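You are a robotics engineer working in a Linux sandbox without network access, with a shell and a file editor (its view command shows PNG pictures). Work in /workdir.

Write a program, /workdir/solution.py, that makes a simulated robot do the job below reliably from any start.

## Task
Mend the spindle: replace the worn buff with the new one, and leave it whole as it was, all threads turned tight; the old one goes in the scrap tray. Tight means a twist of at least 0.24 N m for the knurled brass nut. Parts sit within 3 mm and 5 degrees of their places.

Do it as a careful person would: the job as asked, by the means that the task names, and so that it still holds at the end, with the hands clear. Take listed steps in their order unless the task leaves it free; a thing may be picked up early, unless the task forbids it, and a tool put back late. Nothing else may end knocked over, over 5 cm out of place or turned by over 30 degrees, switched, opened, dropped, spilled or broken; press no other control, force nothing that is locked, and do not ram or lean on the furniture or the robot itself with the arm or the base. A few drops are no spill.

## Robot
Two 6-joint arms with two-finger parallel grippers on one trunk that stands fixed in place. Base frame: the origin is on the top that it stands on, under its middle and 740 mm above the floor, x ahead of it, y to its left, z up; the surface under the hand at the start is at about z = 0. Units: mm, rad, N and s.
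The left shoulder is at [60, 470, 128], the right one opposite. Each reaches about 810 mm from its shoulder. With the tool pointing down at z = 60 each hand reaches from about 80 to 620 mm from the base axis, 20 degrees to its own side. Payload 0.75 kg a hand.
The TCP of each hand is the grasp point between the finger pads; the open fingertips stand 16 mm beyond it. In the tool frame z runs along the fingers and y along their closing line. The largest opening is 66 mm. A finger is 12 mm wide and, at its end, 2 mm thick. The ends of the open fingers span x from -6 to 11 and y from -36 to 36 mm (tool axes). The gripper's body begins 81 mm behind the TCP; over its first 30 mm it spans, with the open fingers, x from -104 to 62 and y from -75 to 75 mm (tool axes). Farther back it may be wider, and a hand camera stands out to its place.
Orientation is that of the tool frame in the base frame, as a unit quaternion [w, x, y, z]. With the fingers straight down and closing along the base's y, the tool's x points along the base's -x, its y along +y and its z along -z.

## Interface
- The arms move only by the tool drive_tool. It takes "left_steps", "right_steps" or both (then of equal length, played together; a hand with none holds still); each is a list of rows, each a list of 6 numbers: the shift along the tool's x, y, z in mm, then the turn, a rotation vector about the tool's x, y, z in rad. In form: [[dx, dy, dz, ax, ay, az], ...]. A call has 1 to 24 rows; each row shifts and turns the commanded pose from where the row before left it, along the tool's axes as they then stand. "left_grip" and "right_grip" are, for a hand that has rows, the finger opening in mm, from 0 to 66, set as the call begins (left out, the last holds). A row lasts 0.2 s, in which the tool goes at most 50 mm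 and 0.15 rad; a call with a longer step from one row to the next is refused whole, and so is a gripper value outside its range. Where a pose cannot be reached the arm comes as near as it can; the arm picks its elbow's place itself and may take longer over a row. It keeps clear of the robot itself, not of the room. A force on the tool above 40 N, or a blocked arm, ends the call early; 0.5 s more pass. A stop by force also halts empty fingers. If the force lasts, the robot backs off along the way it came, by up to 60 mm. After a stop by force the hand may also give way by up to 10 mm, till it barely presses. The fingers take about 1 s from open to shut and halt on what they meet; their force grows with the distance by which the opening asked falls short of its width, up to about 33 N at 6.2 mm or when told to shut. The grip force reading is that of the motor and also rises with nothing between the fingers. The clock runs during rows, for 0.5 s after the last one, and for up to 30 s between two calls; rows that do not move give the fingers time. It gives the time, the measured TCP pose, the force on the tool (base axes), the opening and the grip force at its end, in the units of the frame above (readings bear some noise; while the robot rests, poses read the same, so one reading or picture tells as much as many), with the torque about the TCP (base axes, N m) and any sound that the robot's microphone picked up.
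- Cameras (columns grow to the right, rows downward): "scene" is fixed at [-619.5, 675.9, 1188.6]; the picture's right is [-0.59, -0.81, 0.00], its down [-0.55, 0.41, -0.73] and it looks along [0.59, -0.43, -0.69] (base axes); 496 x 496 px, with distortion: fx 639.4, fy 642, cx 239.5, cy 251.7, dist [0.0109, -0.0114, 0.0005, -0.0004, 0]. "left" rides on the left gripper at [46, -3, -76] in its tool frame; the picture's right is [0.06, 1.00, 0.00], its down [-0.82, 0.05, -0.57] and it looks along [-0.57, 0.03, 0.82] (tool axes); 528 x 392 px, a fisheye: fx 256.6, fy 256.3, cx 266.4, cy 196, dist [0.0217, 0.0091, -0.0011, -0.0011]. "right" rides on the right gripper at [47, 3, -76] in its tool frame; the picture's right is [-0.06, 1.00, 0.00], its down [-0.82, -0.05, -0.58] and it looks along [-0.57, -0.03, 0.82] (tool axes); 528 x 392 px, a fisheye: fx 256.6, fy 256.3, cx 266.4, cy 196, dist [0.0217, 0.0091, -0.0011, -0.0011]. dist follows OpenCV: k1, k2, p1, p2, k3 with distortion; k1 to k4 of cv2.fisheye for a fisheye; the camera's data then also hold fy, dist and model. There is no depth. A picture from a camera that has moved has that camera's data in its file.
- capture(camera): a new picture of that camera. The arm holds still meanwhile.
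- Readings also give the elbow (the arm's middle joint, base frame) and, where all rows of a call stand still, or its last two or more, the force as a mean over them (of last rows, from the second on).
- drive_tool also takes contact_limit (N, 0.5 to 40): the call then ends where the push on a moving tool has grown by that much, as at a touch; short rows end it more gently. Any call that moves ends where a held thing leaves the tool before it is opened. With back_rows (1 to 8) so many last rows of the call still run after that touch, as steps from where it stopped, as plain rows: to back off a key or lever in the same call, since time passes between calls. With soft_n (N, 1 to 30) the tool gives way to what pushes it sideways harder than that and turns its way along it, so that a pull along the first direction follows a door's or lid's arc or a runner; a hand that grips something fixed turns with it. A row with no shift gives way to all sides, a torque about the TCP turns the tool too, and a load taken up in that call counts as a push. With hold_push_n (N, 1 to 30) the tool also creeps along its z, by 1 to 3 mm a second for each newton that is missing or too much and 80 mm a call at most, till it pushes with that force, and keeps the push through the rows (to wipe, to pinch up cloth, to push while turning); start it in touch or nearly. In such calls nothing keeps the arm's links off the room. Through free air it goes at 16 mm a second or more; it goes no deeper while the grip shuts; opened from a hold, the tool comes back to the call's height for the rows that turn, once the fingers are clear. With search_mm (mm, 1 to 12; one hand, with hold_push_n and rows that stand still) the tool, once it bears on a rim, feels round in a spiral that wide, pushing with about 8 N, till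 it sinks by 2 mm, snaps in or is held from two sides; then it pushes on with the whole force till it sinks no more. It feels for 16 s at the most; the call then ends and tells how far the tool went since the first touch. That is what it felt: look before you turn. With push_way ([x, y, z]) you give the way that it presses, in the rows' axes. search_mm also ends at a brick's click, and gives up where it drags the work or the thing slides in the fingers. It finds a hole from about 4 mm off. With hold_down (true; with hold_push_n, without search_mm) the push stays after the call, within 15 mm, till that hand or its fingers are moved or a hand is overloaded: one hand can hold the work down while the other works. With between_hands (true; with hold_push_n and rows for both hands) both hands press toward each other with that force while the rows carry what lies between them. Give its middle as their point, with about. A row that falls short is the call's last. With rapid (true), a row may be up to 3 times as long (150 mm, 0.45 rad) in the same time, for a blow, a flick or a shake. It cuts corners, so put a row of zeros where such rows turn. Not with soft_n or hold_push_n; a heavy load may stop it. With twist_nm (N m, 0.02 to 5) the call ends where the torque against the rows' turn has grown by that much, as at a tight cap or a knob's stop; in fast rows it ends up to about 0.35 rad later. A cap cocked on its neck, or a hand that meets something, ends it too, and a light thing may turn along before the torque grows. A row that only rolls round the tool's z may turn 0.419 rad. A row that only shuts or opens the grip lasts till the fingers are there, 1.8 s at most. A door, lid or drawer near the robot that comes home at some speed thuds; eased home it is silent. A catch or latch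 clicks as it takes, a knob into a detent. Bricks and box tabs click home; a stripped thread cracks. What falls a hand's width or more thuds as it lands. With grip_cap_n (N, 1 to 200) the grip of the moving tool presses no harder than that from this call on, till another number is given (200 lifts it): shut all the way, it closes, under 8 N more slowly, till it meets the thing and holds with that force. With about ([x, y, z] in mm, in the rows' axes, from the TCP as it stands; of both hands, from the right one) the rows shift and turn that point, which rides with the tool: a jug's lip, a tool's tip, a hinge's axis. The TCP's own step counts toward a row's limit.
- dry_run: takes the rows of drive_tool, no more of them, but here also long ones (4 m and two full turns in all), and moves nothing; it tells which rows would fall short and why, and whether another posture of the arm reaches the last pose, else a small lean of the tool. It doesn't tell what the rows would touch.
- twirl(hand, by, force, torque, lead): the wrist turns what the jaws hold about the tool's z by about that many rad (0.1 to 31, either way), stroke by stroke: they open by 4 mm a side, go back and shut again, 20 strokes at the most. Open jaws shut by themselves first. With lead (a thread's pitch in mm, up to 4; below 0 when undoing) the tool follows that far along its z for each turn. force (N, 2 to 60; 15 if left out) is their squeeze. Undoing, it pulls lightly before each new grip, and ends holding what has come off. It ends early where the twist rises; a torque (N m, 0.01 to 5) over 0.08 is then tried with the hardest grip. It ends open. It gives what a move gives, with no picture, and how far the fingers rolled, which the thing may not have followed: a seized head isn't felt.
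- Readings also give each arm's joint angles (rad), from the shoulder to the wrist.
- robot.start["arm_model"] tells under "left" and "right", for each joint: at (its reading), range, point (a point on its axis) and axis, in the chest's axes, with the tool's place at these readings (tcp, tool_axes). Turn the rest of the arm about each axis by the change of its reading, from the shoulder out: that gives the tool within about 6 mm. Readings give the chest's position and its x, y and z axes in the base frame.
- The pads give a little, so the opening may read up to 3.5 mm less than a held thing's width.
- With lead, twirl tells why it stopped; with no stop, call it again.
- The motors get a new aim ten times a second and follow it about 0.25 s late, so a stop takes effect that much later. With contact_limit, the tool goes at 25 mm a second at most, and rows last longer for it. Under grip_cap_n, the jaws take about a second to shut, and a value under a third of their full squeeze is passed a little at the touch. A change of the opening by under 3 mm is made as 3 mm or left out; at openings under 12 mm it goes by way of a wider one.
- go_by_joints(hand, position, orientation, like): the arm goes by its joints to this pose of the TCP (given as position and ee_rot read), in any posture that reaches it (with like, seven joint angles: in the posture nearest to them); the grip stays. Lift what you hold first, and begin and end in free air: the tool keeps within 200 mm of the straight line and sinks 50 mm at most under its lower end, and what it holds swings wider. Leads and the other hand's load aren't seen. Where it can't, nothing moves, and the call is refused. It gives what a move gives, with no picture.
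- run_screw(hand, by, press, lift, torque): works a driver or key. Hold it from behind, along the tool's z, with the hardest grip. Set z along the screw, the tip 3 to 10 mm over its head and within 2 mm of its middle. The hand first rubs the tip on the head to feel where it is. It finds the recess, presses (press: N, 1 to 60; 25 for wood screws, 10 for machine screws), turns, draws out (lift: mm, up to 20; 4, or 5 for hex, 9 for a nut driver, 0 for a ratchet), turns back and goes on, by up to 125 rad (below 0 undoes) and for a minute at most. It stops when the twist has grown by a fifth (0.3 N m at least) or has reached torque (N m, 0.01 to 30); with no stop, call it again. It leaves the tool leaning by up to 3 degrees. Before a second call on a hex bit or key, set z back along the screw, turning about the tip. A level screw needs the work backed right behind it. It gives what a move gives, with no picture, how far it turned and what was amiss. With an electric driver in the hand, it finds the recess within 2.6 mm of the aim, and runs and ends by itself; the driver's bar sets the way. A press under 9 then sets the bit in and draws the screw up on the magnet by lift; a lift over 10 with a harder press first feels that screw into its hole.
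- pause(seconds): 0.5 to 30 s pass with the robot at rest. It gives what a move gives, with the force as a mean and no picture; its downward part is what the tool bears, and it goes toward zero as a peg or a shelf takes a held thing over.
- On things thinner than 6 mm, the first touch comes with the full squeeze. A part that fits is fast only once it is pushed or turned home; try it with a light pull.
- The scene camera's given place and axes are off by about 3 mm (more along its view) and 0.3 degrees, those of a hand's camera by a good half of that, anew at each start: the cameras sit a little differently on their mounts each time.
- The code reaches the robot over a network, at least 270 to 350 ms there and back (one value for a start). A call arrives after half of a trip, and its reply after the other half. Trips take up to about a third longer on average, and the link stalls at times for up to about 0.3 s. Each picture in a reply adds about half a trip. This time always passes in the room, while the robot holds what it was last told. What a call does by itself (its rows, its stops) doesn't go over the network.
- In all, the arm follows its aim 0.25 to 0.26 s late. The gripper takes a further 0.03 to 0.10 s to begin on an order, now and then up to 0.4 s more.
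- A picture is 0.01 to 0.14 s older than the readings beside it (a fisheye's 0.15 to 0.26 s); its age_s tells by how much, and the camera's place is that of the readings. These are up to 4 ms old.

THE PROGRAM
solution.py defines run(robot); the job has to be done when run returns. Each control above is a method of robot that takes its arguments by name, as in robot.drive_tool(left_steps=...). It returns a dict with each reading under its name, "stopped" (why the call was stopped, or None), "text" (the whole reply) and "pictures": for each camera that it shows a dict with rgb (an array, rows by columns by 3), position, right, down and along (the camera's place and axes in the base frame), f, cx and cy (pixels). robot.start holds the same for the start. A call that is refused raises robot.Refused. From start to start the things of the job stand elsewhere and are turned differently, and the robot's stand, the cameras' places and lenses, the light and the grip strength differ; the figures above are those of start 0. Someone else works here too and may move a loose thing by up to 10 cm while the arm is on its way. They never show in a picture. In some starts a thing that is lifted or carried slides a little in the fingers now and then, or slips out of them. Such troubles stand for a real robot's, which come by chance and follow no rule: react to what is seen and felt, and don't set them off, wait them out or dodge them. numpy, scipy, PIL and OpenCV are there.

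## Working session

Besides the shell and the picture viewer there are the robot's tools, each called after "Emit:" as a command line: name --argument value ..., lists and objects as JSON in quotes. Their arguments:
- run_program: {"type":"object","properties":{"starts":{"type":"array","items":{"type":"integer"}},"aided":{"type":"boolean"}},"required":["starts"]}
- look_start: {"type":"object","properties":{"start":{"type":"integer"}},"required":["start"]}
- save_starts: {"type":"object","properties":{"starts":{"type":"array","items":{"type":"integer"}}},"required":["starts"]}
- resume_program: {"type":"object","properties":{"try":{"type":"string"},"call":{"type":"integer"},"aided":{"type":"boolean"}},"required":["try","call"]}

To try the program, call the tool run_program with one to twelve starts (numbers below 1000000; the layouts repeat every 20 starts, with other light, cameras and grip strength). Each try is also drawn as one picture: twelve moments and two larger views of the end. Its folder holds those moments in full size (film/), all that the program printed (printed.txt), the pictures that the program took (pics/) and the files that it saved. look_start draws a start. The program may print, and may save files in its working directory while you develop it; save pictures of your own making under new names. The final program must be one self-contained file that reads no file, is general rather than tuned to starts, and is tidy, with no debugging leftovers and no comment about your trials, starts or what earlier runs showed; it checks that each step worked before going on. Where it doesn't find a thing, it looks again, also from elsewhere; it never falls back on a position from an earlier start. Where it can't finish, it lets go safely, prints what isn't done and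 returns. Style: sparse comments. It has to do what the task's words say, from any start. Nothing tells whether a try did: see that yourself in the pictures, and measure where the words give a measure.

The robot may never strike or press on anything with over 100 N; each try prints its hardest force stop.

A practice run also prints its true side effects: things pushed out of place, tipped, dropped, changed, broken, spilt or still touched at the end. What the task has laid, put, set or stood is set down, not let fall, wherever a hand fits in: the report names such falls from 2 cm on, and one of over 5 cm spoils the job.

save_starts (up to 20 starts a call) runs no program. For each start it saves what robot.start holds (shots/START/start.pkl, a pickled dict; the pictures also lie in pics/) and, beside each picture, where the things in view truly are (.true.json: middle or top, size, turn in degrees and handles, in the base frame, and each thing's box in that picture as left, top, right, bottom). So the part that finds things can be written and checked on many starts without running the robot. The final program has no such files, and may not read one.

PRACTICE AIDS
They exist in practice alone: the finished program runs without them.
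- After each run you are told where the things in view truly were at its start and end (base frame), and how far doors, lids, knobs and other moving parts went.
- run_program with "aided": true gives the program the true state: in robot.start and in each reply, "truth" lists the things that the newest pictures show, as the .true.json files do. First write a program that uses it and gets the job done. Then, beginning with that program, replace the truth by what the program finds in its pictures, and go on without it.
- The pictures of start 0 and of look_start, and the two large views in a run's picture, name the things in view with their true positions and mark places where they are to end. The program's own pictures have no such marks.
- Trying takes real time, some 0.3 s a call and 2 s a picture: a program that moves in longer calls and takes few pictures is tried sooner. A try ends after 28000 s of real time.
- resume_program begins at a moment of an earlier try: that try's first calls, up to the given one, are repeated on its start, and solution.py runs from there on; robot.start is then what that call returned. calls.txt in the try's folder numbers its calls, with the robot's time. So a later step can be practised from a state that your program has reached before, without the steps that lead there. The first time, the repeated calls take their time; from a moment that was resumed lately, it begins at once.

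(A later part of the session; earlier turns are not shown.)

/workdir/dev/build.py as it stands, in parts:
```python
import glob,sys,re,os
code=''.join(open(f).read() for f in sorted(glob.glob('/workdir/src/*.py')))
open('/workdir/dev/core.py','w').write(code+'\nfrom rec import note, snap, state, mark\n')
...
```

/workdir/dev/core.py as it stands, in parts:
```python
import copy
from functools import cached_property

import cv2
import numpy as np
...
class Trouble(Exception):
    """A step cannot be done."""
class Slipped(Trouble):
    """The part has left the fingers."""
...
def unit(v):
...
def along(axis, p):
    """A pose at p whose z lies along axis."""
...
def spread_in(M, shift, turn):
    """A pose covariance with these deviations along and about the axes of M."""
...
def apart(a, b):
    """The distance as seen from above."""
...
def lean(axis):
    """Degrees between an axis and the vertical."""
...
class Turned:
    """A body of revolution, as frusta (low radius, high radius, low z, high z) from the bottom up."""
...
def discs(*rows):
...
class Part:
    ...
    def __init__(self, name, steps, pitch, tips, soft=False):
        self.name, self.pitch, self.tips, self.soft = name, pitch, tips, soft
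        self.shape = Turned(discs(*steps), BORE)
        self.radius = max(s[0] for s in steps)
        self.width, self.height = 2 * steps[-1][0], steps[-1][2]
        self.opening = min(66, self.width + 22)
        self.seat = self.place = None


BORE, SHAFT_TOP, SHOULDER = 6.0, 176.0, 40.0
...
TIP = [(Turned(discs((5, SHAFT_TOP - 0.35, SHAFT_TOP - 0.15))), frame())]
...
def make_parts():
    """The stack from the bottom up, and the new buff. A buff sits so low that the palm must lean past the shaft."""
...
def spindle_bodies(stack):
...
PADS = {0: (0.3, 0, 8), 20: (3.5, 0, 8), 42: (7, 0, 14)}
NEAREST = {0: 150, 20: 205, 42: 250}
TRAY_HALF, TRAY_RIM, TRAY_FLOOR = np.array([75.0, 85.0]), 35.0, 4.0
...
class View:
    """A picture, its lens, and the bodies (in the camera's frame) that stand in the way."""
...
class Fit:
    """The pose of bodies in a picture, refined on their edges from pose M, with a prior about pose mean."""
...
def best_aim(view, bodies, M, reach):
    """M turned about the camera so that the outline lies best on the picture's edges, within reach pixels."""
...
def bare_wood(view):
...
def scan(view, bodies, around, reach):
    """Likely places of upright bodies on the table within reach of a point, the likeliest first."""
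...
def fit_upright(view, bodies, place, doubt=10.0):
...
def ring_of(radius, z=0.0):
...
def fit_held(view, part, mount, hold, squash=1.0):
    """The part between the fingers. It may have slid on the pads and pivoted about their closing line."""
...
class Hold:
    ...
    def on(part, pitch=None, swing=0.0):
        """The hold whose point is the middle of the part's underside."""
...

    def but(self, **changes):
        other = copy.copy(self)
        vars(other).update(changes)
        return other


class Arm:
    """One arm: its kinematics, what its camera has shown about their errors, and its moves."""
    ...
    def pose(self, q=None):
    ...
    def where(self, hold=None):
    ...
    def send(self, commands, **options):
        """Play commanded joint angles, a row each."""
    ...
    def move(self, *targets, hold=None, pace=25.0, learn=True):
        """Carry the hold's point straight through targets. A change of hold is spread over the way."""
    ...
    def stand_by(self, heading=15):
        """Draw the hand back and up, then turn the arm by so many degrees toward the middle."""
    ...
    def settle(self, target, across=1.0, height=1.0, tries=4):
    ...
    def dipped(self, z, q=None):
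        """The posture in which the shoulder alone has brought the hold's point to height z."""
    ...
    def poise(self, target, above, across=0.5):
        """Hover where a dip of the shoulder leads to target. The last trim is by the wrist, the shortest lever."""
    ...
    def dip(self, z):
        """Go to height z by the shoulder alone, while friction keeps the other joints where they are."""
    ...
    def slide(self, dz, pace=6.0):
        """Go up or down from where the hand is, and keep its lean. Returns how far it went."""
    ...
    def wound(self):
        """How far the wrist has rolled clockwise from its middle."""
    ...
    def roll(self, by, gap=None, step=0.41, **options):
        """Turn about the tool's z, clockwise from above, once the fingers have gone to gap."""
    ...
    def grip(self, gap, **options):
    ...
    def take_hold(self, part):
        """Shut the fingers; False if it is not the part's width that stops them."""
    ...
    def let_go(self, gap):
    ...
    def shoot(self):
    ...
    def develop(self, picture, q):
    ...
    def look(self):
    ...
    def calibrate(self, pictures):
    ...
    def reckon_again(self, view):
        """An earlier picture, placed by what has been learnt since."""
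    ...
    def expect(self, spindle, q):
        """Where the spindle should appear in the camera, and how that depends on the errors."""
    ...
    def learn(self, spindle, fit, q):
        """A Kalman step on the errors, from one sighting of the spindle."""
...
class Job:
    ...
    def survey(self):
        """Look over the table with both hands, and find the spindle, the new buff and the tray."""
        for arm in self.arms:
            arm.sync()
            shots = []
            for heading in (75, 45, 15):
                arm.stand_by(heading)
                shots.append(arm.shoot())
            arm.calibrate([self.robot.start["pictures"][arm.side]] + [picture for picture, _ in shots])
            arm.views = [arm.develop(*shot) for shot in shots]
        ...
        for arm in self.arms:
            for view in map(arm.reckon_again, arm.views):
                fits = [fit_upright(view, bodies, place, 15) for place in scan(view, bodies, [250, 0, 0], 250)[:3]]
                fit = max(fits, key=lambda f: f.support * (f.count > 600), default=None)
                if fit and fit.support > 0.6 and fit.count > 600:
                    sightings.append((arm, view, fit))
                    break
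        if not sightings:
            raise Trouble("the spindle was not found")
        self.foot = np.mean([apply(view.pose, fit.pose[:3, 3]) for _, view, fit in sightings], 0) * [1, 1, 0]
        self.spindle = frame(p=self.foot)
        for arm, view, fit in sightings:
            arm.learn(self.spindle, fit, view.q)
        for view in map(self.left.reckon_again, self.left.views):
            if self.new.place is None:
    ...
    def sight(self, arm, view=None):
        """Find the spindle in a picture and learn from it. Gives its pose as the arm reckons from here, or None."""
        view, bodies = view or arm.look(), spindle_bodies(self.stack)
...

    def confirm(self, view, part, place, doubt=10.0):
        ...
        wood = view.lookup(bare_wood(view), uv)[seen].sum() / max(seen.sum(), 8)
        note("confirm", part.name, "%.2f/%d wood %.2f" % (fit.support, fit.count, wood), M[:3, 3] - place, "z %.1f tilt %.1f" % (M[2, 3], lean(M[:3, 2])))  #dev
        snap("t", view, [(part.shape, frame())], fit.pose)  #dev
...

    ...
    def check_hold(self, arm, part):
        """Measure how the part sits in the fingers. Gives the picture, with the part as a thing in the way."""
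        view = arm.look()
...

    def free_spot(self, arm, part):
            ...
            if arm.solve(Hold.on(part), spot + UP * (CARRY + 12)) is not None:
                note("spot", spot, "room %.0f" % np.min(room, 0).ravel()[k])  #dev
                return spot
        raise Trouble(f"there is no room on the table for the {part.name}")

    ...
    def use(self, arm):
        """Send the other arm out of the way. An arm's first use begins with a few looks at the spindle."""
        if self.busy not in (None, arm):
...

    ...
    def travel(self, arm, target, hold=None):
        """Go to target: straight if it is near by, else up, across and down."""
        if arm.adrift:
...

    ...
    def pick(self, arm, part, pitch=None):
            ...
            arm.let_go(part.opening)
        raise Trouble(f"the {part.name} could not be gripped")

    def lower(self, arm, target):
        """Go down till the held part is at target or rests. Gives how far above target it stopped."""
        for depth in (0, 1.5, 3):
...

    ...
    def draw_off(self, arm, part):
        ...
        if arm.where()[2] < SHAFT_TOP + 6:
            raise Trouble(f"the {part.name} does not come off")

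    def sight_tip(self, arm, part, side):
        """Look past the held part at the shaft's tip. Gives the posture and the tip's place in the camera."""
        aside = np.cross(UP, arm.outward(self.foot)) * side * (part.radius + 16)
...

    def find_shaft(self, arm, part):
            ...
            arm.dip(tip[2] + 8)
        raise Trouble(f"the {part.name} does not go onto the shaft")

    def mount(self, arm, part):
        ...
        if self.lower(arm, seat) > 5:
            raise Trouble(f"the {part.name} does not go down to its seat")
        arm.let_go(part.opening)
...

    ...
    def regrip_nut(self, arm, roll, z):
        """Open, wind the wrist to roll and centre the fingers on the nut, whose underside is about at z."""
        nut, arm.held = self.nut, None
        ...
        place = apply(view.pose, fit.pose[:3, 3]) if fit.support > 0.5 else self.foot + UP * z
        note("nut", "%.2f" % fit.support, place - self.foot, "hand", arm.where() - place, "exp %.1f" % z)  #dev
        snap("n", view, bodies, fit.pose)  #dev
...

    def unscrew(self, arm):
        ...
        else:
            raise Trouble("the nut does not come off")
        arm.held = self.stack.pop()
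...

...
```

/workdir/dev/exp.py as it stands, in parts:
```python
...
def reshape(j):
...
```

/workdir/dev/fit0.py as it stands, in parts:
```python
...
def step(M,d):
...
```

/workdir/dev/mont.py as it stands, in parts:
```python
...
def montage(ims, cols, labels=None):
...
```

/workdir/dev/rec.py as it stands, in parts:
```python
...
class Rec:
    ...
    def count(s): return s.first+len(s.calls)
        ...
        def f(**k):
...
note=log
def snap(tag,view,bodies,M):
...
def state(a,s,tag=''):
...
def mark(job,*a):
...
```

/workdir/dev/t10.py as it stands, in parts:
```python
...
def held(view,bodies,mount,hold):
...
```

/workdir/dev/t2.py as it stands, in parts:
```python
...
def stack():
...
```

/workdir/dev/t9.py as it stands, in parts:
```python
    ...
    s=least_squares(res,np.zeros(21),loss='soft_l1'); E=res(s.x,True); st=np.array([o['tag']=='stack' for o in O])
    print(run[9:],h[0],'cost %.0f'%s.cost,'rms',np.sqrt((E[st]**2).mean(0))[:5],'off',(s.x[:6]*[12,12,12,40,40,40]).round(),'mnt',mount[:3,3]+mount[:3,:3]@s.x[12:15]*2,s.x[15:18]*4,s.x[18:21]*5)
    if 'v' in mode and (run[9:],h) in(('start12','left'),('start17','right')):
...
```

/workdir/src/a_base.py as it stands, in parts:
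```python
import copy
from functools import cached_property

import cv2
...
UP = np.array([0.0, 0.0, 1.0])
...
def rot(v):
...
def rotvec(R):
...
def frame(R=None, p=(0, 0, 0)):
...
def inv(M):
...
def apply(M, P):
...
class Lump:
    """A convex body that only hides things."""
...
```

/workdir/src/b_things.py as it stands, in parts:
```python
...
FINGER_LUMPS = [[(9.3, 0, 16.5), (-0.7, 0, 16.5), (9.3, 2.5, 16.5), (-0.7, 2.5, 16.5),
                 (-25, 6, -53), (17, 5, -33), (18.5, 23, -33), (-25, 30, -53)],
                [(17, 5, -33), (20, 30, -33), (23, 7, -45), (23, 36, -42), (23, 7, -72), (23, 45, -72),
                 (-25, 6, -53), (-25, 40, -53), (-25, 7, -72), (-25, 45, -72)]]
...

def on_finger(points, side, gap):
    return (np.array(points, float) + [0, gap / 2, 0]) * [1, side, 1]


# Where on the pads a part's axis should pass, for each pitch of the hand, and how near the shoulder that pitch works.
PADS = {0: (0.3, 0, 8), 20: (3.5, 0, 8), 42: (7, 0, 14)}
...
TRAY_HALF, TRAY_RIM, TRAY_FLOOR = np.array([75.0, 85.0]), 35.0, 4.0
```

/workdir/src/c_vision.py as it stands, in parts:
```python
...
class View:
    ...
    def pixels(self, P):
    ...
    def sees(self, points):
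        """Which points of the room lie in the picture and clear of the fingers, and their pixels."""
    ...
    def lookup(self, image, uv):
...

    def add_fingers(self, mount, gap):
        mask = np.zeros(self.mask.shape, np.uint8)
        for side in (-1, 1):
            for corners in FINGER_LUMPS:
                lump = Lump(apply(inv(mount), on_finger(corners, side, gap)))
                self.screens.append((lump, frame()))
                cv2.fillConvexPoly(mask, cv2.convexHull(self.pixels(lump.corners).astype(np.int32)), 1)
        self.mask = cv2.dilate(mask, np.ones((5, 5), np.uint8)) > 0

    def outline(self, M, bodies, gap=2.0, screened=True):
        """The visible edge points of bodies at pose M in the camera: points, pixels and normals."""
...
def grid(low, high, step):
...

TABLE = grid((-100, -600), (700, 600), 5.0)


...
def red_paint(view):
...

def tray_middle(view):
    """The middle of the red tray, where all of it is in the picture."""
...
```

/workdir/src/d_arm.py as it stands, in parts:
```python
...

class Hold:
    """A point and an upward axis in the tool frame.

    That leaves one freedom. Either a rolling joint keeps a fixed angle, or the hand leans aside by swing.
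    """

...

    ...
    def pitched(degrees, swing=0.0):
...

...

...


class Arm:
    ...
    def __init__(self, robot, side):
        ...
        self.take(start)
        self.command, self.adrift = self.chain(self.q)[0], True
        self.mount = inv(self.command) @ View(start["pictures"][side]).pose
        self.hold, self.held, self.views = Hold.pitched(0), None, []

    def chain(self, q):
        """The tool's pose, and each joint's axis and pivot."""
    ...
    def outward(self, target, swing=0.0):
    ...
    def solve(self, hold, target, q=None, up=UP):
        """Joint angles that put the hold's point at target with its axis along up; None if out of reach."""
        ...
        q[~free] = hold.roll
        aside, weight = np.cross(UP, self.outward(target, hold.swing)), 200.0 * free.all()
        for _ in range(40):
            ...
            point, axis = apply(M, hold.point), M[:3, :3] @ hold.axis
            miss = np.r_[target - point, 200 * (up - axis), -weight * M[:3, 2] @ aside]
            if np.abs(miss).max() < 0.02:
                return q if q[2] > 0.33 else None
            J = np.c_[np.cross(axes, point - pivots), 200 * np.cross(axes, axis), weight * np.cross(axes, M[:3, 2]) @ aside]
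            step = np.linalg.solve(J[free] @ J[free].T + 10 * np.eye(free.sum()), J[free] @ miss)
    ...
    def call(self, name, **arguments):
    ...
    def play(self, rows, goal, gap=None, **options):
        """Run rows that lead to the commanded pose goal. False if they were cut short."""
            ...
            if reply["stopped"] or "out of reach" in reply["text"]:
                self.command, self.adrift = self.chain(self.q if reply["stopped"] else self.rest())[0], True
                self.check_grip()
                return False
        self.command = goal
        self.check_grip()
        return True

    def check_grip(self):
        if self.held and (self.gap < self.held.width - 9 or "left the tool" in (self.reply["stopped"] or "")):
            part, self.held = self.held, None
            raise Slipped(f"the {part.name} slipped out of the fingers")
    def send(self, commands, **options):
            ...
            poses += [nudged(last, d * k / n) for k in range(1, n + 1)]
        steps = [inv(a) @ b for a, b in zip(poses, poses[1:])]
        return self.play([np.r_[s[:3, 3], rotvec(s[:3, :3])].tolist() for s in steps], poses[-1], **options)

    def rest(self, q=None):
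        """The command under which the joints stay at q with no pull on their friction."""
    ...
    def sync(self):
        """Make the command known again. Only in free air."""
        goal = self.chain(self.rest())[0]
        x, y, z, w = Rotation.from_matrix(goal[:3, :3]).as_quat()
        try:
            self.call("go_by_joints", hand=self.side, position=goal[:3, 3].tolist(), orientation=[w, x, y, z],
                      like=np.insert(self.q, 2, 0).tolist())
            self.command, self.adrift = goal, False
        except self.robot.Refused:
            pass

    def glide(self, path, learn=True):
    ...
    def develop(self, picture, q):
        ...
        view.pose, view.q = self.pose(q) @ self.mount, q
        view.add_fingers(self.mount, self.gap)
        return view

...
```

```bash
cd /workdir && grep -v short runs/011_start4/dry.txt | head -2 | cut -c1-250; cp -r src src_old1 && python3 - <<'E'
import re
def sub(f,a,b):
    s=open(f).read(); assert s.count(a)==1,(f,a,s.count(a)); open(f,'w').write(s.replace(a,b))
A,B,C,D=['/workdir/src/'+n for n in ('a_base.py','b_things.py','c_vision.py','d_arm.py')]
sub(B,'''

def on_finger(''','''PALM = -76.0


def on_finger(''')
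sub(B,'''# Where on the pads''','''def hand_balls(gap):
    """Balls (x, y, z, radius) in the tool frame that cover the fingers, the gripper's body and the wrist."""
    finger = [(4.3, 2, 12, 5), (3, 7, -5, 11), (0, 12, -25, 18), (0, 22, -55, 26)]
    balls = [(x, side * (y + gap / 2), z, r) for x, y, z, r in finger for side in (-1, 1)]
    balls += [(x, y, -100, 28) for x in (-80, -21, 38) for y in (-51, 0, 51)]
    return np.array(balls + [(0, 0, -150, 50), (0, 0, -200, 50)], float)


# Where on the pads''')
sub(C,'''    def add_fingers(self, mount, gap):
        mask = np.zeros(self.mask.shape, np.uint8)
        for side in (-1, 1):
            for corners in FINGER_LUMPS:
                lump = Lump(apply(inv(mount), on_finger(corners, side, gap)))
                self.screens.append((lump, frame()))
                cv2.fillConvexPoly(mask, cv2.convexHull(self.pixels(lump.corners).astype(np.int32)), 1)
        self.mask = cv2.dilate(mask, np.ones((5, 5), np.uint8)) > 0
''','''    def screen(self, shape, M, corners):
        """Note a body in the way, at pose M in the camera."""
        self.screens.append((shape, M))
        mask = np.zeros(self.mask.shape, np.uint8)
        cv2.fillConvexPoly(mask, cv2.convexHull(self.pixels(apply(M, corners)).astype(np.int32)), 1)
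        self.mask |= cv2.dilate(mask, np.ones((5, 5), np.uint8)) > 0

    def share(self, pixels, points):
        """The share of the visible points of the room that fall on these pixels."""
        seen, uv = self.sees(points)
        return self.lookup(pixels, uv)[seen].sum() / max(seen.sum(), 8)

    def cells(self, pixels, z=0.0):
        """The cells of the table that, at height z, are seen to fall on these pixels."""
        seen, uv = self.sees(TABLE + UP * z)
        return seen & self.lookup(pixels, uv)
''')
sub(C,'''TABLE = grid((-100, -600), (700, 600), 5.0)
''','''CELL = 5.0
TABLE = grid((-100, -600), (700, 600), CELL)


def at_cells(values, places):
    i, j = np.moveaxis(np.round((places - TABLE[0, 0])[..., :2] / CELL).astype(int), -1, 0)
    return values[i.clip(0, TABLE.shape[0] - 1), j.clip(0, TABLE.shape[1] - 1)]


def distance_from(cells):
    return CELL * cv2.distanceTransform((~cells).astype(np.uint8), cv2.DIST_L2, 5).clip(0, 1000)
''')
s=open(C).read(); s=s[:s.index('def tray_middle')]+'''def tray_cells(view):
    return view.cells(red_paint(view)) & view.cells(red_paint(view), TRAY_RIM)


def tray_middle(views):
    """The place where the tray's outline takes in the most red, if the pictures show nearly all of it."""
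    red = np.any([tray_cells(view) for view in views], 0).astype(np.float32)
    patch = grid((-115, -115), (115, 115), CELL)
    outlines = [(np.abs(patch @ rot(UP * turn))[..., :2] <= TRAY_HALF).all(-1) for turn in np.arange(18) * np.pi / 18]
    cover = np.max([cv2.filter2D(red, -1, outline / outline.sum(), borderType=cv2.BORDER_CONSTANT) for outline in outlines], 0)
    return TABLE[cover > 0.98 * cover.max()].mean(0) if cover.max() > 0.75 else None
'''; open(C,'w').write(s)
sub(D,"        aside, weight = np.cross(UP, self.outward(target, hold.swing)), 200.0 * free.all()","        ahead, weight = self.outward(target, hold.swing), 200.0 * free.all()")
sub(D,"-weight * M[:3, 2] @ aside]","-weight * M[:3, 1] @ ahead]")
sub(D,"weight * np.cross(axes, M[:3, 2]) @ aside]","weight * np.cross(axes, M[:3, 1]) @ ahead]")
sub(D,"or the hand leans aside by swing","or the hand is turned aside by swing")
sub(D,"self.command, self.adrift = self.chain(self.q)[0], True\n        self.mount","self.command = self.chain(self.q)[0]\n        self.mount")
sub(D,'''                self.command, self.adrift = self.chain(self.q if reply["stopped"] else self.rest())[0], True
                self.check_grip()
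                return False
        self.command = goal
        self.check_grip()
        return True

    def check_grip(self):
        if self.held and (self.gap < self.held.width - 9 or "left the tool" in (self.reply["stopped"] or "")):
''','''                self.sync()
                self.stop = reply["stopped"] or "out of reach"
                break
        else:
            self.command, self.stop = goal, ""
        self.check_grip()
        return not self.stop

    def check_grip(self):
        if self.held and (self.gap < self.held.width - 9 or "left the tool" in self.stop):
''')
sub(D,"self.hold, self.held, self.views = Hold.pitched(0), None, []","self.hold, self.held, self.views, self.stop = Hold.pitched(0), None, [], \"\"")
sub(D,'''        """Make the command known again. Only in free air."""
        goal = self.chain(self.rest())[0]
        x, y, z, w = Rotation.from_matrix(goal[:3, :3]).as_quat()
        try:
            self.call("go_by_joints", hand=self.side, position=goal[:3, 3].tolist(), orientation=[w, x, y, z],
                      like=np.insert(self.q, 2, 0).tolist())
            self.command, self.adrift = goal, False
        except self.robot.Refused:
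            pass
''','''        """Make the command known again, without moving."""
        self.command = self.chain(self.rest())[0]
        x, y, z, w = Rotation.from_matrix(self.command[:3, :3]).as_quat()
        with suppress(self.robot.Refused):
            self.call("go_by_joints", hand=self.side, position=self.command[:3, 3].tolist(), orientation=[w, x, y, z],
                      like=np.insert(self.q, 2, 0).tolist())
''')
sub(A,"import copy\n","import copy\nfrom contextlib import suppress\n")
sub(D,'''        steps = [inv(a) @ b for a, b in zip(poses, poses[1:])]
        return self.play([np.r_[s[:3, 3], rotvec(s[:3, :3])].tolist() for s in steps], poses[-1], **options)
''','''        return self.play(rows_through(poses), poses[-1], **options)

    def can_take(self, hold, *targets):
        """Whether the hand gets to these places one after the other, clear of the robot itself."""
        path = [self.solve(hold, target) for target in targets]
        if any(q is None for q in path):
            return False
        poses = [self.command] + [self.chain(q)[0] for q in np.vstack([np.linspace(self.q, path[0], 9)[1:], path])]
        return "short" not in self.robot.dry_run(**{self.side + "_steps": rows_through(poses)})["text"]
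''')
sub(D,'''class Hold:''','''def rows_through(poses):
    steps = [inv(a) @ b for a, b in zip(poses, poses[1:])]
    return [np.r_[step[:3, 3], rotvec(step[:3, :3])].tolist() for step in steps]


class Hold:''')
sub(D,'''        view.add_fingers(self.mount, self.gap)
''','''        for corners in (on_finger(lump, side, self.gap) for lump in FINGER_LUMPS for side in (-1, 1)):
            view.screen(Lump(corners), inv(self.mount), corners)
''')
E
```

```text
42 0 240 [ 0.79 -0.4   2.96  0.   -0.15 -0.  ] 'every row is in reach'
42 0 260 [ 0.79 -0.31  2.9   0.   -0.18 -0.  ] 'every row is in reach'
```

```bash
cd /workdir && cat > src/e_job.py <<'E'


# ---------------------------------------------------------------- the job

CARRY = SHAFT_TOP + 16
THREAD, LEAD, SWEEP, TIGHT = 10.0, 1.5, 2.8, 0.38
STROKE = LEAD * SWEEP / np.pi
FEELERS = np.vstack([np.zeros((3, 3)), ring_of(1.2)[::4][[0, 3, 1, 4, 2, 5]], ring_of(2.4)[1::3]])
SWINGS = (0.0, 0.5, -0.5, 1.0, -1.0, 1.5, -1.5)


class Job:
    def __init__(self, robot):
        self.robot = robot
        self.arms = self.left, self.right = Arm(robot, "left"), Arm(robot, "right")
        self.stack, self.new = make_parts()
        self.nut, self.worn = self.stack[-1], self.stack[0]
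        self.parts = self.stack + [self.new]
        self.spindle = self.foot = self.tray = self.busy = self.first_place = None
        self.nut_home = self.nut.seat
        self.trained, self.clutter, self.steps = [], [], []

    def run(self):
        self.survey()
        near = min(self.arms, key=lambda arm: apart(arm.shoulder, self.foot))
        upper = self.stack[1:]
        if apart(self.new.place, self.left.shoulder) < NEAREST[self.new.pitch]:
            self.steps = [(self.left, self.new, Job.park)]
        self.steps += [(near, part, Job.park) for part in upper[::-1]]
        self.steps += [(self.right, self.worn, Job.scrap), (self.left, self.new, Job.mount)]
        self.steps += [(near, part, Job.mount) for part in upper]
        self.finish()

    def finish(self):
        while self.steps:
            self.bring(*self.steps[0])
            self.steps.pop(0)
        mark(self, "tighten")  #dev
        self.tighten(self.busy)
        self.use(None)

    def bring(self, arm, part, deliver):
        """Take a part up and deliver it. One that slips is looked for and taken up again."""
        for _ in range(8):
            mark(self, part.name, deliver.__name__)  #dev
            try:
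                if arm.held is not part:
                    self.fetch(arm, part, deliver is not Job.park)
                if deliver(self, self.busy, part, *[arm] * (deliver is Job.park)):
                    return
            except Slipped as slip:
                print(slip)
                mark(self, "slipped")  #dev
                self.recover(self.busy, part)
                if deliver is Job.mount and part in self.stack or deliver is Job.scrap and self.in_tray(part):
                    return
        raise Trouble(f"the {part.name} does not stay in the fingers")

    def fetch(self, arm, part, proper):
        """Get the part into a hand; if proper, into this one and with the part's own grip."""
        if part in self.stack:
            self.use(arm)
            return self.unscrew(arm) if part is self.nut else self.draw_off(arm, part)
        for _ in range(4):
            self.pick(arm, part)
            if not proper or self.busy is arm and arm.hold.suits(part):
                return
            self.park(self.busy, part, arm)
        raise Trouble(f"there is no good grip on the {part.name}")

    def recover(self, arm, part):
        """Find a part that has left the fingers, on the shaft or on the table."""
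        lost = arm.where() * [1, 1, 0]
        arm.let_go(part.opening)
        self.rise(arm)
        if apart(lost, self.foot) < 40:
            self.travel(arm, self.foot + UP * CARRY, Hold.on(part))
            if self.on_shaft(arm, part, part.seat + THREAD * (part is self.nut), 3) is not None:
                return self.stack.append(part)
        self.find(arm, part, lost, 200)

    # ------------------------------------------------------------ finding things

    def survey(self):
        """Look over the table with both hands, and find the spindle, the new buff and the tray."""
        for arm in self.arms:
            arm.sync()
            shots = []
            for heading in (75, 45, 15):
                arm.stand_by(heading)
                shots.append(arm.shoot())
            arm.calibrate([self.robot.start["pictures"][arm.side]] + [picture for picture, _ in shots])
            arm.views = [arm.develop(*shot) for shot in shots]
        self.find_spindle()
        self.find_tray(self.right.views)
        self.find(self.left, self.new, np.array([200.0, 200, 0]), 250, self.left.views)
        self.first_place = self.new.place
        note("survey", self.foot, self.new.place, self.tray)  #dev

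    def find_spindle(self):
        bodies, sightings = spindle_bodies(self.stack), []
        for arm in self.arms:
            for view in chain(arm.views, [] if sightings else self.lookouts(arm, (60, 90, 30))):
                fits = [fit_upright(view, bodies, place, 15) for place in scan(view, bodies, [250, 0, 0], 250)[:3]]
                fit = max(fits, key=lambda f: f.support * (f.count > 600), default=None)
                if fit and fit.support > 0.6 and fit.count > 600:
                    sightings.append((arm, view, fit))
                    break
        if not sightings:
            raise Trouble("the spindle was not found")
        self.foot = np.mean([apply(view.pose, fit.pose[:3, 3]) for _, view, fit in sightings], 0) * [1, 1, 0]
        self.spindle = frame(p=self.foot)
        for arm, view, fit in sightings:
            arm.learn(self.spindle, fit, view.q)

    def find_tray(self, views=()):
        seen = []
        for view in chain(views, self.lookouts(self.right, (75, 45, 15, 90, 60, 30, -10))):
            seen.append(self.right.reckon_again(view))
            self.tray = tray_middle(seen) if len(seen) >= 3 else None
            if self.tray is not None:
                return
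        raise Trouble("the scrap tray was not found")

    def lookouts(self, arm, headings):
        for heading in headings:
            self.use(arm, train=False)
            self.rise(arm)
            arm.stand_by(heading)
            yield self.view_past_load(arm)

    def close_views(self, arm, around):
        """Pictures from above a stretch of the table, then from farther off."""
        self.use(arm)
        out, far = arm.outward(around), apart(around, arm.shoulder)
        for back, aside in ((120, 0), (60, 90), (60, -90), (200, 0)):
            target = arm.shoulder * [1, 1, 0] + out * np.clip(far - back, 210, 480) + np.cross(UP, out) * aside
            self.travel(arm, target + UP * 240, Hold.pitched(0))
            yield arm.look()
        yield from self.lookouts(arm, (75, 45, 15))

    def find(self, arm, part, around, reach, views=()):
        """Search for a part within reach of a point, in the given pictures and then in new ones of both hands."""
        others = [p.place for p in self.parts if p is not part and p.place is not None] + [self.foot]
        part.place, other = None, self.other(arm)
        for view in chain(map(arm.reckon_again, views), self.close_views(arm, around), self.close_views(other, around)):
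            places = [p for p in scan(view, [(part.shape, frame())], around, reach) if apart(others, p).min() > 35]
            part.place = next((p for p in (self.confirm(view, part, p) for p in places[:8]) if p is not None), None)
            if part.place is not None:
                note("found", part.name, part.place, "off by", part.place - around)  #dev
                return
        raise Trouble(f"the {part.name} was not found")

    def sight(self, arm, view=None):
        """Find the spindle in a picture and learn from it. Gives its pose as the arm reckons from here, or None."""
        view, bodies = view or arm.look(), spindle_bodies(self.stack)
        M, J = arm.expect(self.spindle, arm.q)
        spread = 4 * J @ arm.doubt @ J.T + np.diag([1.5] * 3 + [0.006] * 3) ** 2
        for reach in (0, 8, 30):
            fit = Fit(view, bodies, best_aim(view, bodies, M, reach) if reach else M, spread, M)
            if fit.support > 0.68 or reach == 8 and fit.support > 0.55:
                break
        note("sight", "%.2f/%d" % (fit.support, fit.count), view.pose[:3, :3] @ (apply(fit.pose, UP * 170) - apply(M, UP * 170)), "q45", arm.q[3:5], reach)  #dev
        snap("s", view, bodies, fit.pose)  #dev
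        if fit.support < 0.5 or fit.count < 40:
            return None
        if abs(arm.q[4]) > 0.25:
            arm.learn(self.spindle, fit, arm.q)
        return view.pose @ fit.pose

    def on_shaft(self, arm, part, z, doubt=2.0):
        """The middle of the part's underside, if it is seen on the shaft at about height z; else None."""
        view, bodies = arm.look(), [(part.shape, frame())]
        C = inv(view.pose)
        view.screens.append((SHAFT, C @ self.spindle))
        fits = [Fit(view, bodies, C @ frame(p=self.foot + UP * (z + dz)), spread_in(C, (1, 1, 3), [0.01] * 3),
                    widths=(2, 1.5, 1.2, 1.2)) for dz in doubt * np.array([0, -1, 1, -2, 2])]
        fit = max(fits, key=lambda f: f.support)
        place = apply(view.pose, fit.pose[:3, 3])
        note("on shaft", part.name, "%.2f/%d" % (fit.support, fit.count), place - self.foot, "hand", arm.where() - place, "exp %.1f" % z)  #dev
        snap("n", view, bodies, fit.pose)  #dev
        return place if fit.support > 0.5 else None

    def confirm(self, view, part, place, doubt=10.0):
        """Where the part stands on the table or in the tray, if it does so about at place; else None."""
        fit = fit_upright(view, [(part.shape, frame())], place, doubt)
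        M = view.pose @ fit.pose
        alone = view.share(bare_wood(view) | red_paint(view), apply(M, ring_of(part.radius + 20)))
        note("confirm", part.name, "%.2f/%d wood %.2f" % (fit.support, fit.count, alone), M[:3, 3] - place, "z %.1f tilt %.1f" % (M[2, 3], lean(M[:3, 2])), "tone", np.median(view.lookup(view.hues, view.sees(apply(M, ring_of(part.radius - 6, part.shape.steps[0, 3])))[1]), 0)) if fit.support > 0.4 or doubt < 10 else 0  #dev
        snap("t", view, [(part.shape, frame())], fit.pose)  #dev
        if fit.support < 0.6 or fit.count < 3 * part.radius or alone < 0.4 or lean(M[:3, 2]) > 8:
            return None
        return M[:3, 3]

    def spot(self, arm, part):
        """Look from close by whether a part is still about at its place, and note just where."""
        view, bodies = arm.look(), [(part.shape, frame())]
        place = self.confirm(view, part, part.place, 5)
        if place is None:
            aimed = view.pose @ best_aim(view, bodies, inv(view.pose) @ frame(p=part.place), 30)
            place = self.confirm(view, part, aimed[:3, 3], 8)
        if place is not None:
            part.place = place
        return place is not None

    def view_past_load(self, arm, view=None):
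        view = view or arm.look()
        if arm.held:
            shape = arm.held.shape
            rims = np.vstack([ring_of(r, z) for r, z in shape.rings])
            view.screen(shape, inv(arm.mount) @ along(arm.hold.axis, arm.hold.point), rims)
        return view

    def check_hold(self, arm):
        """Measure how the part sits in the fingers. Gives the picture, with the part as a thing in the way."""
        view, part = arm.look(), arm.held
        fit = fit_held(view, part, arm.mount, arm.hold, min(1, (arm.gap + 3) / part.width) if part.soft else 1)
        T = arm.mount @ fit.pose
        note("held", part.name, "%.2f/%d" % (fit.support, fit.count), T[:3, 3] - arm.hold.point, np.degrees(np.cross(arm.hold.axis, T[:3, 2])), "gap", arm.gap)  #dev
        snap("h", view, [(part.shape, frame())], fit.pose)  #dev
        if fit.support > 0.5:
            arm.hold = arm.hold.but(point=T[:3, 3], axis=T[:3, 2])
        elif part.soft and fit.support < 0.35:
            arm.held = None
            raise Slipped(f"the {part.name} is no longer in the fingers")
        return self.view_past_load(arm, view)

    def in_tray(self, part):
        return part.place is not None and apart(part.place, self.tray) < 60

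    # ------------------------------------------------------------ room on the table

    def heights(self, arms, part):
        """How high things other than part may stand on each cell. What has not been seen bare counts as tall."""
        views = [arm.reckon_again(view) for arm in arms for view in arm.views]
        bare = np.any([view.cells(bare_wood(view)) for view in views], 0) | (apart(TABLE, self.first_place) < 70)
        bare = cv2.morphologyEx(bare.astype(np.uint8), cv2.MORPH_CLOSE, np.ones((3, 3), np.uint8)) > 0
        heights = np.where(bare, 0, 280.0)
        for middle, radius in [(self.foot, 110), (self.tray, 135)] + [(arm.shoulder, 200) for arm in self.arms]:
            heights[~bare & (apart(TABLE, middle) < radius)] = TRAY_RIM
        things = [(place, 50, TRAY_RIM) for place in self.clutter + [self.tray]] + [(self.foot, 8, SHAFT_TOP)]
        things += [(self.foot, p.radius, p.seat + p.height) for p in self.stack]
        things += [(p.place, p.radius, p.height) for p in self.parts if p is not part and p.place is not None]
        for middle, radius, height in things:
            heights = np.maximum(heights, height * (apart(TABLE, middle) < radius))
        return heights

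    def room(self, heights, arm, part, hold, places):
        """How far the open hand stays from other things, when it is about the part at each of the places."""
        out = unit((places - arm.shoulder) * [1, 1, 0]) @ rot(UP * hold.swing).T
        aside, room = np.cross(UP, out), np.inf
        for *middle, radius in hand_balls(part.opening):
            d = middle - hold.point
            under = places + out * (d @ np.cross([0, 1, 0], hold.axis)) + aside * d[1]
            clear = distance_from(heights > max(d @ hold.axis - radius - 5, 0))
            room = np.minimum(room, at_cells(clear, under) - radius)
        return room

    def free_spot(self, arm, part, taker):
        """A place on bare table where arm can set the part down and taker can take it up again."""
        heights, cells = self.heights({arm, taker}, part), TABLE.reshape(-1, 3)
        hands = [(arm, arm.hold.swung(0)), (taker, Hold.on(part))]
        room = [at_cells(distance_from(heights > 0), cells) - max(part.radius, 30) - 5]
        room += [self.room(heights, a, part, hold, cells) for a, hold in hands]
        room += [apart(cells, a.shoulder) - NEAREST[part.pitch] - 15 for a, _ in hands]
        room += [apart(cells, p.place) - part.radius - 45 for p in self.parts if p is not part and p.place is not None]
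        room = np.min(room + [apart(cells, self.foot) - part.radius - 90], 0)
        merit = 4 * np.minimum(room, 22) - apart(cells, self.foot) / 4 - apart(cells, taker.shoulder) / 20
        usable = np.flatnonzero((room > 0) & (np.max([apart(cells, a.shoulder) for a, _ in hands], 0) < 700))
        for k in usable[np.argsort(-merit[usable])][::3]:
            if all(a.solve(hold, cells[k] + UP * (CARRY + 12)) is not None for a, hold in hands):
                note("spot", cells[k], "room %.0f" % room[k])  #dev
                return cells[k]
        raise Trouble(f"there is no room on the table for the {part.name}")

    def best_hold(self, arm, part):
        """The way to grip a part on the table that has room and keeps nearest to the part's own; None if none has."""
        heights, ways = self.heights([arm], part), []
        for pitch in PADS:
            for swing in SWINGS:
                hold = Hold.on(part, pitch, swing)
                room = self.room(heights, arm, part, hold, part.place)
                if pitch <= max(part.pitch, 20) and room > -25:
                    ways.append((max(0, 8 - room) + 5 * abs(swing) + 9 * (pitch != part.pitch), len(ways), hold))
        for cost, _, hold in sorted(ways):
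            if arm.can_take(hold, part.place + UP * (CARRY + 5), part.place + UP * 45, part.place - UP * 5):
                note("way", arm.side, "%.0f deg" % (180 - lean(hold.axis)), hold.swing, "cost %.0f" % cost)  #dev
                return hold
        return None

    # ------------------------------------------------------------ getting about

    def other(self, arm):
        return self.right if arm is self.left else self.left

    def use(self, arm, train=True):
        """Send the other arm out of the way. An arm's first use begins with a few looks at the spindle."""
        if self.busy not in (None, arm):
            self.rise(self.busy)
            self.busy.stand_by()
        self.busy = arm
        if arm and train and arm not in self.trained:
            self.trained.append(arm)
            for back, z, pitch in ((120, 280, 10), (90, 135, 35), (50, 215, 20)):
                target = self.foot - back * arm.outward(self.foot) + UP * z
                holds = [Hold.pitched(p) for p in range(pitch, 60, 8)]
                arm.move(target, hold=next((h for h in holds if arm.solve(h, target + UP * 15) is not None), holds[-1]))
                arm.views.append(arm.look())
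                self.sight(arm, arm.views[-1])

    def rise(self, arm):
        for _ in range(3):
            if arm.where()[2] < CARRY - 5:
                arm.move(np.r_[arm.where()[:2], CARRY])

    def travel(self, arm, target, hold=None):
        """Go to target: straight if it is near by, else up, across and down."""
        hold, here = hold or arm.hold, arm.where()
        if apart(here, target) > 60 or hold.axis @ arm.hold.axis < 0.98 or hold.swing != arm.hold.swing:
            self.rise(arm)
            arm.move(np.r_[target[:2], max(target[2], CARRY)], hold=hold)
            if target[2] < CARRY - 1:
                arm.move(target)
        else:
            arm.move(np.r_[target[:2], max(target[2], here[2])], target, hold=hold)

    # ------------------------------------------------------------ on the table

    def pick(self, wanted, part):
        """Take a part from the table, with the wanted arm if that can get at it."""
        for _ in range(6):
            for arm in (wanted, self.other(wanted)):
                self.use(arm)
                hold = self.best_hold(arm, part)
                if hold:
                    break
            else:
                raise Trouble(f"neither hand can get at the {part.name}")
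            self.travel(arm, part.place + UP * 45, hold)
            arm.grip(part.opening)
            if not self.close_in(arm, part):
                self.find(arm, part, part.place, 150, [arm.look()])
            elif arm.take_hold(part):
                part.place = None
                arm.move(arm.where() + UP * 25, pace=8)
                return self.check_hold(arm)
            else:
                arm.let_go(part.opening)
        raise Trouble(f"the {part.name} could not be gripped")

    def close_in(self, arm, part):
        for height, pace in ((18, 12), (0, 8)):
            if not self.spot(arm, part):
                return False
            arm.move(part.place + UP * height, pace=pace)
        arm.settle(part.place, 1.5, 1.0, 2)
        state(arm, part.place, "at")  #dev
        return True

    def lower(self, arm, target):
        """Go down till the held part is at target or rests. Gives how far above target it stopped."""
        for depth in (0, 1.5, 3):
            arm.move(target - UP * depth, pace=5, learn=False)
            state(arm, target, "lowered")  #dev
            if arm.where()[2] < target[2] + 1.5:
                break
        return arm.where()[2] - target[2]

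    def set_down(self, arm, part, spot):
        """Lower the part from above onto a spot and let go. False if something is in the way."""
        arm.move(spot + UP * 15, pace=12)
        self.check_hold(arm)
        if self.lower(arm, spot) > 9:
            return False
        part.place = arm.where()
        arm.let_go(part.opening)
        arm.move(arm.where() + UP * 45, pace=12)
        return True

    def park(self, arm, part, taker):
        for _ in range(5):
            spot = self.free_spot(arm, part, taker)
            self.travel(arm, spot + UP * CARRY, arm.hold.swung(0))
            view = self.check_hold(arm)
            near = apart(TABLE, spot) < part.radius + 20
            taken = near & view.cells(~bare_wood(view))
            note("spot seen", (near & view.cells(~view.mask)).sum(), "of", near.sum(), "taken", taken.sum())  #dev
            snap("f", view, [(part.shape, frame())], inv(view.pose) @ frame(p=spot))  #dev
            if taken.sum() < 0.1 * near.sum() + 10 and self.set_down(arm, part, spot):
                if not self.spot(arm, part):
                    self.find(arm, part, part.place, 150)
                return True
            self.clutter.append(TABLE[taken].mean(0) if taken.any() else spot)
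        raise Trouble(f"there is no clear place for the {part.name}")

    def scrap(self, arm, part):
        before = tray_cells(View(self.robot.start["pictures"]["scene"]))
        for _ in range(5):
            spot = self.tray + UP * TRAY_FLOOR
            holds = (arm.hold.swung(swing) for swing in sorted(SWINGS, key=lambda s: (s < 0, abs(s))))
            hold = next((h for h in holds if arm.can_take(h, spot + UP * CARRY, spot - UP * 8)), None)
            if hold is None:
                raise Trouble("the scrap tray is out of reach")
            self.travel(arm, spot + UP * 50, hold)
            now = tray_cells(View(self.robot.capture(camera="scene")["pictures"]["scene"]))
            strays = now & (distance_from(before) > 8) & (apart(TABLE, self.tray) < 250)
            note("tray", now.sum(), "before", before.sum(), "strays", strays.sum(), "swing", hold.swing)  #dev
            if strays.sum() < 25 and self.set_down(arm, part, spot):
                return self.check_scrap(arm, part)
            before = now | before
            self.find_tray()
        raise Trouble(f"the {part.name} could not be put into the tray")

    def check_scrap(self, arm, part):
        if not self.spot(arm, part):
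            self.find(arm, part, part.place, 150)
            return self.in_tray(part)
        view = arm.look()
        inside = view.share(red_paint(view), part.place + ring_of(part.radius + 12))
        note("in tray %.2f" % inside)  #dev
        if inside < 0.5:
            self.find_tray()
        return inside >= 0.5 or self.in_tray(part)

    # ------------------------------------------------------------ on the shaft

    def draw_off(self, arm, part):
        self.travel(arm, self.foot + UP * (CARRY - 3), Hold.on(part))
        arm.grip(part.opening)
        self.sight(arm)
        arm.move(self.foot + UP * (part.seat + 18), pace=15)
        for _ in range(3):
            seen = self.sight(arm)
            seat = apply(self.spindle if seen is None else seen, UP * part.seat)
            arm.move(seat, pace=8)
            arm.settle(seat, 1.5, 1.0, 2)
            state(arm, seat, "at")  #dev
            if arm.take_hold(part):
                break
            arm.let_go(part.opening)
            arm.move(seat + UP * 18, pace=8)
        else:
            raise Trouble(f"the {part.name} could not be gripped")
        self.stack.pop()
        arm.move(seat + UP * 18, self.foot + UP * max(SHAFT_TOP - 10, part.seat + 18), self.foot + UP * CARRY, pace=8, learn=False)
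        state(arm, self.foot, "lifted")  #dev
        self.rise(arm)
        self.check_hold(arm)
        self.rise(arm)
        if arm.where()[2] < SHAFT_TOP + 6:
            raise Trouble(f"the {part.name} does not come off")

    def sight_tip(self, arm, part, side):
        """Look past the held part at the shaft's tip. Gives the posture and the tip's place in the camera."""
        aside = np.cross(UP, arm.outward(self.foot)) * side * (part.radius + 16)
        self.travel(arm, self.foot + aside + UP * CARRY, arm.hold.swung(0))
        view = self.check_hold(arm)
        seen = self.sight(arm, view)
        if seen is None:
            return []
        C = inv(view.pose)
        fit = Fit(view, TIP, C @ seen, spread_in(C, (0.7, 0.7, 0.05), [0.0003] * 3), widths=(2, 1.5, 1.2))
        tip = apply(fit.pose if fit.support > 0.6 else C @ seen, UP * SHAFT_TOP)
        note("tip", "%.2f" % fit.support, apply(view.pose, tip) - apply(seen, UP * SHAFT_TOP), apply(arm.pose() @ arm.mount, tip) - self.foot)  #dev
        snap("p", view, TIP, fit.pose)  #dev
        return [(arm.q, tip)]

    def find_shaft(self, arm, part):
        """Bring the bore down onto the shaft; after a miss, look again and try close by. None if the grip is askew."""
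        side = 1 if np.cross(arm.outward(self.foot), arm.where() - self.foot)[2] > 0 else -1
        sightings = []
        for k, aside in enumerate(FEELERS):
            sightings += self.sight_tip(arm, part, side * (-1) ** k)
            if not arm.hold.suits(part):
                return None
            tips = [apply(arm.pose(q) @ arm.mount, tip) for q, tip in sightings] or [self.foot + UP * SHAFT_TOP]
            tip = np.mean(tips, 0)
            arm.move(tip + aside + UP * 11, pace=12)
            arm.poise(tip + aside - UP, 6)
            state(arm, tip, "hover")  #dev
            depth = tip[2] - arm.dip(tip[2] - 3.5)
            state(arm, tip, "  dip")  #dev
            if 0.3 < depth < 2.5:
                depth = tip[2] - arm.dip(tip[2] - 5.5)
                state(arm, tip, "  dip")  #dev
            if depth >= 2.5:
                return tip
            arm.dip(tip[2] + 8)
        raise Trouble(f"the {part.name} does not go onto the shaft")

    def mount(self, arm, part):
        """Put the held part on the shaft: on its seat or, for the nut, on the start of the thread."""
        tip = self.find_shaft(arm, part)
        if tip is None:
            self.park(arm, part, arm)
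            return False
        z = part.seat + THREAD * (part is self.nut)
        if part is self.nut:
            arm.dip(tip[2] - 5.5)
        elif self.lower(arm, tip + UP * (z - SHAFT_TOP)) > 15:
            raise Trouble(f"the {part.name} does not go down to its seat")
        arm.let_go(part.opening)
        arm.move(arm.where() + UP * 15, pace=8, hold=Hold.on(part))
        place = self.on_shaft(arm, part, z)
        if place is None:
            raise Slipped(f"the {part.name} is not on the shaft")
        self.stack.append(part)
        if abs(place[2] - z) > 3:
            raise Trouble(f"the {part.name} does not sit on its seat")
        return True

    # ------------------------------------------------------------ the nut

    def regrip_nut(self, arm, roll, z):
        """Open, wind the wrist to roll and centre the fingers on the nut, whose underside is about at z."""
        nut, arm.held = self.nut, None
        arm.roll(roll - arm.wound(), nut.opening - 6)
        arm.hold = Hold.on(nut).but(roll=arm.q[5])
        place = self.on_shaft(arm, nut, z)
        place = self.foot + UP * z if place is None else place
        arm.settle(place, 1.2, 1.2, 2)
        return place[2]

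    def unscrew(self, arm):
        nut = self.nut
        self.travel(arm, self.foot + UP * (CARRY - 3), Hold.on(nut))
        arm.grip(nut.opening - 6)
        self.sight(arm)
        z = nut.seat + THREAD * nut.loose
        arm.move(self.foot + UP * z, pace=8)
        for stroke in range(14):
            z = self.regrip_nut(arm, SWEEP, z)
            if not stroke and not nut.loose:
                self.nut_home = z
            z += STROKE
            arm.roll(-2 * SWEEP, 0)
            state(arm, self.foot, "stroke")  #dev
            if z > self.nut_home + THREAD - 3:
                if arm.slide(7) > 2 and arm.slide(7) > 2:
                    break
                state(arm, self.foot, "  pulled")  #dev
                arm.send([arm.rest()])
        else:
            raise Trouble("the nut does not come off")
        arm.held, nut.loose = self.stack.pop(), True
        arm.slide(CARRY - arm.where()[2])
        arm.roll(-arm.wound())
        arm.hold = Hold.on(nut)
        self.check_hold(arm)

    def tighten(self, arm):
        """Run the nut down in a light grip, then turn it in a firm one till the twist has risen."""
        z, met = self.nut_home + THREAD, False
        self.travel(arm, self.foot + UP * z, Hold.on(self.nut))
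        for _ in range(20):
            z = self.regrip_nut(arm, -SWEEP, z)
            if z < self.nut_home + (2 if met else 0.7):
                arm.grip(0, grip_cap_n=200)
                arm.roll(3.5, step=0.15, twist_nm=TIGHT)
                state(arm, self.foot, "firm " + arm.stop[:60])  #dev
                if "torque" in arm.stop:
                    break
            elif met:
                arm.grip(0, grip_cap_n=200)
                arm.roll(-0.3)
                met = False
            else:
                arm.grip(0, grip_cap_n=8)
                if z > self.nut_home + THREAD - 1.2:
                    arm.send([arm.rest(arm.dipped(arm.where()[2] - 3))])
                met = not arm.roll(2 * SWEEP, twist_nm=0.15)
                state(arm, self.foot, "stroke " + arm.stop[:60])  #dev
                z = max(z - STROKE, self.nut_home)
        else:
            raise Trouble("the nut does not come tight")
        arm.roll(-arm.wound(), self.nut.opening)
        arm.hold = Hold.on(self.nut)
        place = self.on_shaft(arm, self.nut, self.nut_home)
        if place is None or abs(place[2] - self.nut_home) > 1.5:
            raise Trouble("the nut is tight, but does not bear on the flange")


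def run(robot):
    Job(robot).run()
E
python3 - <<'E'
def sub(f,a,b):
    s=open(f).read(); assert s.count(a)==1,(f,a,s.count(a)); open(f,'w').write(s.replace(a,b))
A,B,C,D,Ej=['/workdir/src/'+n for n in ('a_base.py','b_things.py','c_vision.py','d_arm.py','e_job.py')]
sub(A,"from functools import cached_property\n","from functools import cached_property\nfrom itertools import chain\n")
sub(B,"        self.seat = self.place = None\n","        self.seat = self.place = None\n        self.loose = False\n")
sub(B,"TIP = [","SHAFT = Turned(discs((5.8, SHOULDER, SHAFT_TOP - 1)))\nTIP = [")
sub(D,'''    def but(self''','''    def swung(self, swing):
        return Hold(self.point, self.axis, swing)

    def suits(self, part):
        """Whether the part sits square enough for the shaft, with the palm above its tip at the seat."""
        tip = self.point + self.axis * (SHAFT_TOP - part.seat)
        return self.axis @ Hold.on(part).axis > np.cos(np.radians(12)) and tip[2] > PALM

    def but(self''')
E
cat > dev/t13.py <<'E'
# offline: survey + parking plan on the recorded lookouts
import sys,os,glob; sys.path.insert(0,'/workdir/dev')
import core, rec; from core import *
from mont import montage
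os.makedirs('/tmp/w',exist_ok=True); ds=sorted(glob.glob('/workdir/runs/010_*')); os.chdir('/tmp/w'); ims=[]
for d in ds:
    class R:
        start=None
        class Refused(Exception): pass
    r=rec.Rec(R,(os.path.basename(d),99)); j=Job(r); j.survey()
    tr={t['name']:np.array(t['centre']) for t in r.start['truth'] if 'centre' in t}; e=j.foot-tr['clamping flange']
    near=min(j.arms,key=lambda a:apart(a.shoulder,j.foot))
    msg='%s %s foot %.0f buff %.0f tray %.0f'%(d[18:],near.side,apart(e,0*e),apart(j.new.place-e,tr['buff']),apart(j.tray-e,tr['scrap tray']))
    sc=View(r.start['pictures']['scene']); t=tray_middle([sc]); msg+=' scene %s'%(None if t is None else int(apart(t,tr['scrap tray'])))
    try:
        if apart(j.new.place,j.left.shoulder)<250: j.left.hold=Hold.on(j.new,20); j.new.place=j.free_spot(j.left,j.new,j.left); msg+=' relay'
        for p in j.stack[:0:-1]: j.stack.pop(); near.hold=Hold.on(p); p.place=j.free_spot(near,p,near)
        msg+=' newroom %.0f'%j.room(j.heights([j.left],j.new),j.left,j.new,Hold.on(j.new),j.new.place)
    except Trouble as t: msg+=' '+str(t)
    print(msg,[l.split()[-1] for l in open('trace.txt') if 'spot' in l])
    v=near.reckon_again(near.views[0]); im=np.zeros(TABLE.shape[:2]+(3,),np.uint8)
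    for v in near.views[::-1]:
        seen,uv=near.reckon_again(v).sees(TABLE); w=seen&(v.lookup(bare_wood(v),uv)|(im.sum(2)==0)); im[w]=v.lookup(v.rgb,uv)[w][:,::-1]
    im=cv2.resize(im,None,fx=2,fy=2)
    for p in j.parts:
        if p.place is not None: cv2.circle(im,(int((p.place[1]+600)*.4),int((p.place[0]+100)*.4)),int(p.radius*.4),(0,255,0) if p is not j.new else (255,255,0),2)
    ims.append(im)
cv2.imwrite('/workdir/view/a.png',montage(ims,4,[d[18:] for d in ds]))
E
python3 dev/build.py && time python3 dev/t13.py
```

```text
start1 left foot 7 buff 9 tray 9 scene 5 relay newroom 76 ['23', '22', '22', '22', '22', '23']
start10 left foot 17 buff 8 tray 5 scene 12 newroom 29 ['22', '22', '22', '23', '22']
start15 left foot 26 buff 8 tray 5 scene 27 newroom 54 ['22', '19', '24', '22', '22']
start17 right foot 10 buff 14 tray 4 scene None relay newroom 82 ['22', '22', '23', '22', '22', '23']
start18 left foot 19 buff 6 tray 5 scene 4 relay newroom 38 ['22', '22', '21', '24', '22', '23']
start19 left foot 6 buff 4 tray 9 scene 7 relay newroom 54 ['23', '22', '22', '22', '22', '23']
start2 left foot 18 buff 1 tray 17 scene 9 relay newroom 71 ['22', '22', '22', '25', '22', '23']
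start5 left foot 16 buff 4 tray 13 scene 5 relay newroom 71 ['22', '22', '22', '22', '22', '24']
start6 left foot 14 buff 4 tray 9 scene 12 newroom 59 ['25', '23', '25', '22', '25']
start7 left foot 10 buff 2 tray 5 scene 5 newroom 47 ['22', '25', '22', '23', '22']
start8 left foot 21 buff 5 tray 6 scene None relay newroom 25 ['25', '22', '23', '23', '17', '25']
start9 left foot 6 buff 3 tray 6 scene 10 newroom 20 ['22', '22', '25', '17', '2']
real	0m47.613s
user	0m47.381s
sys	0m0.340s
```

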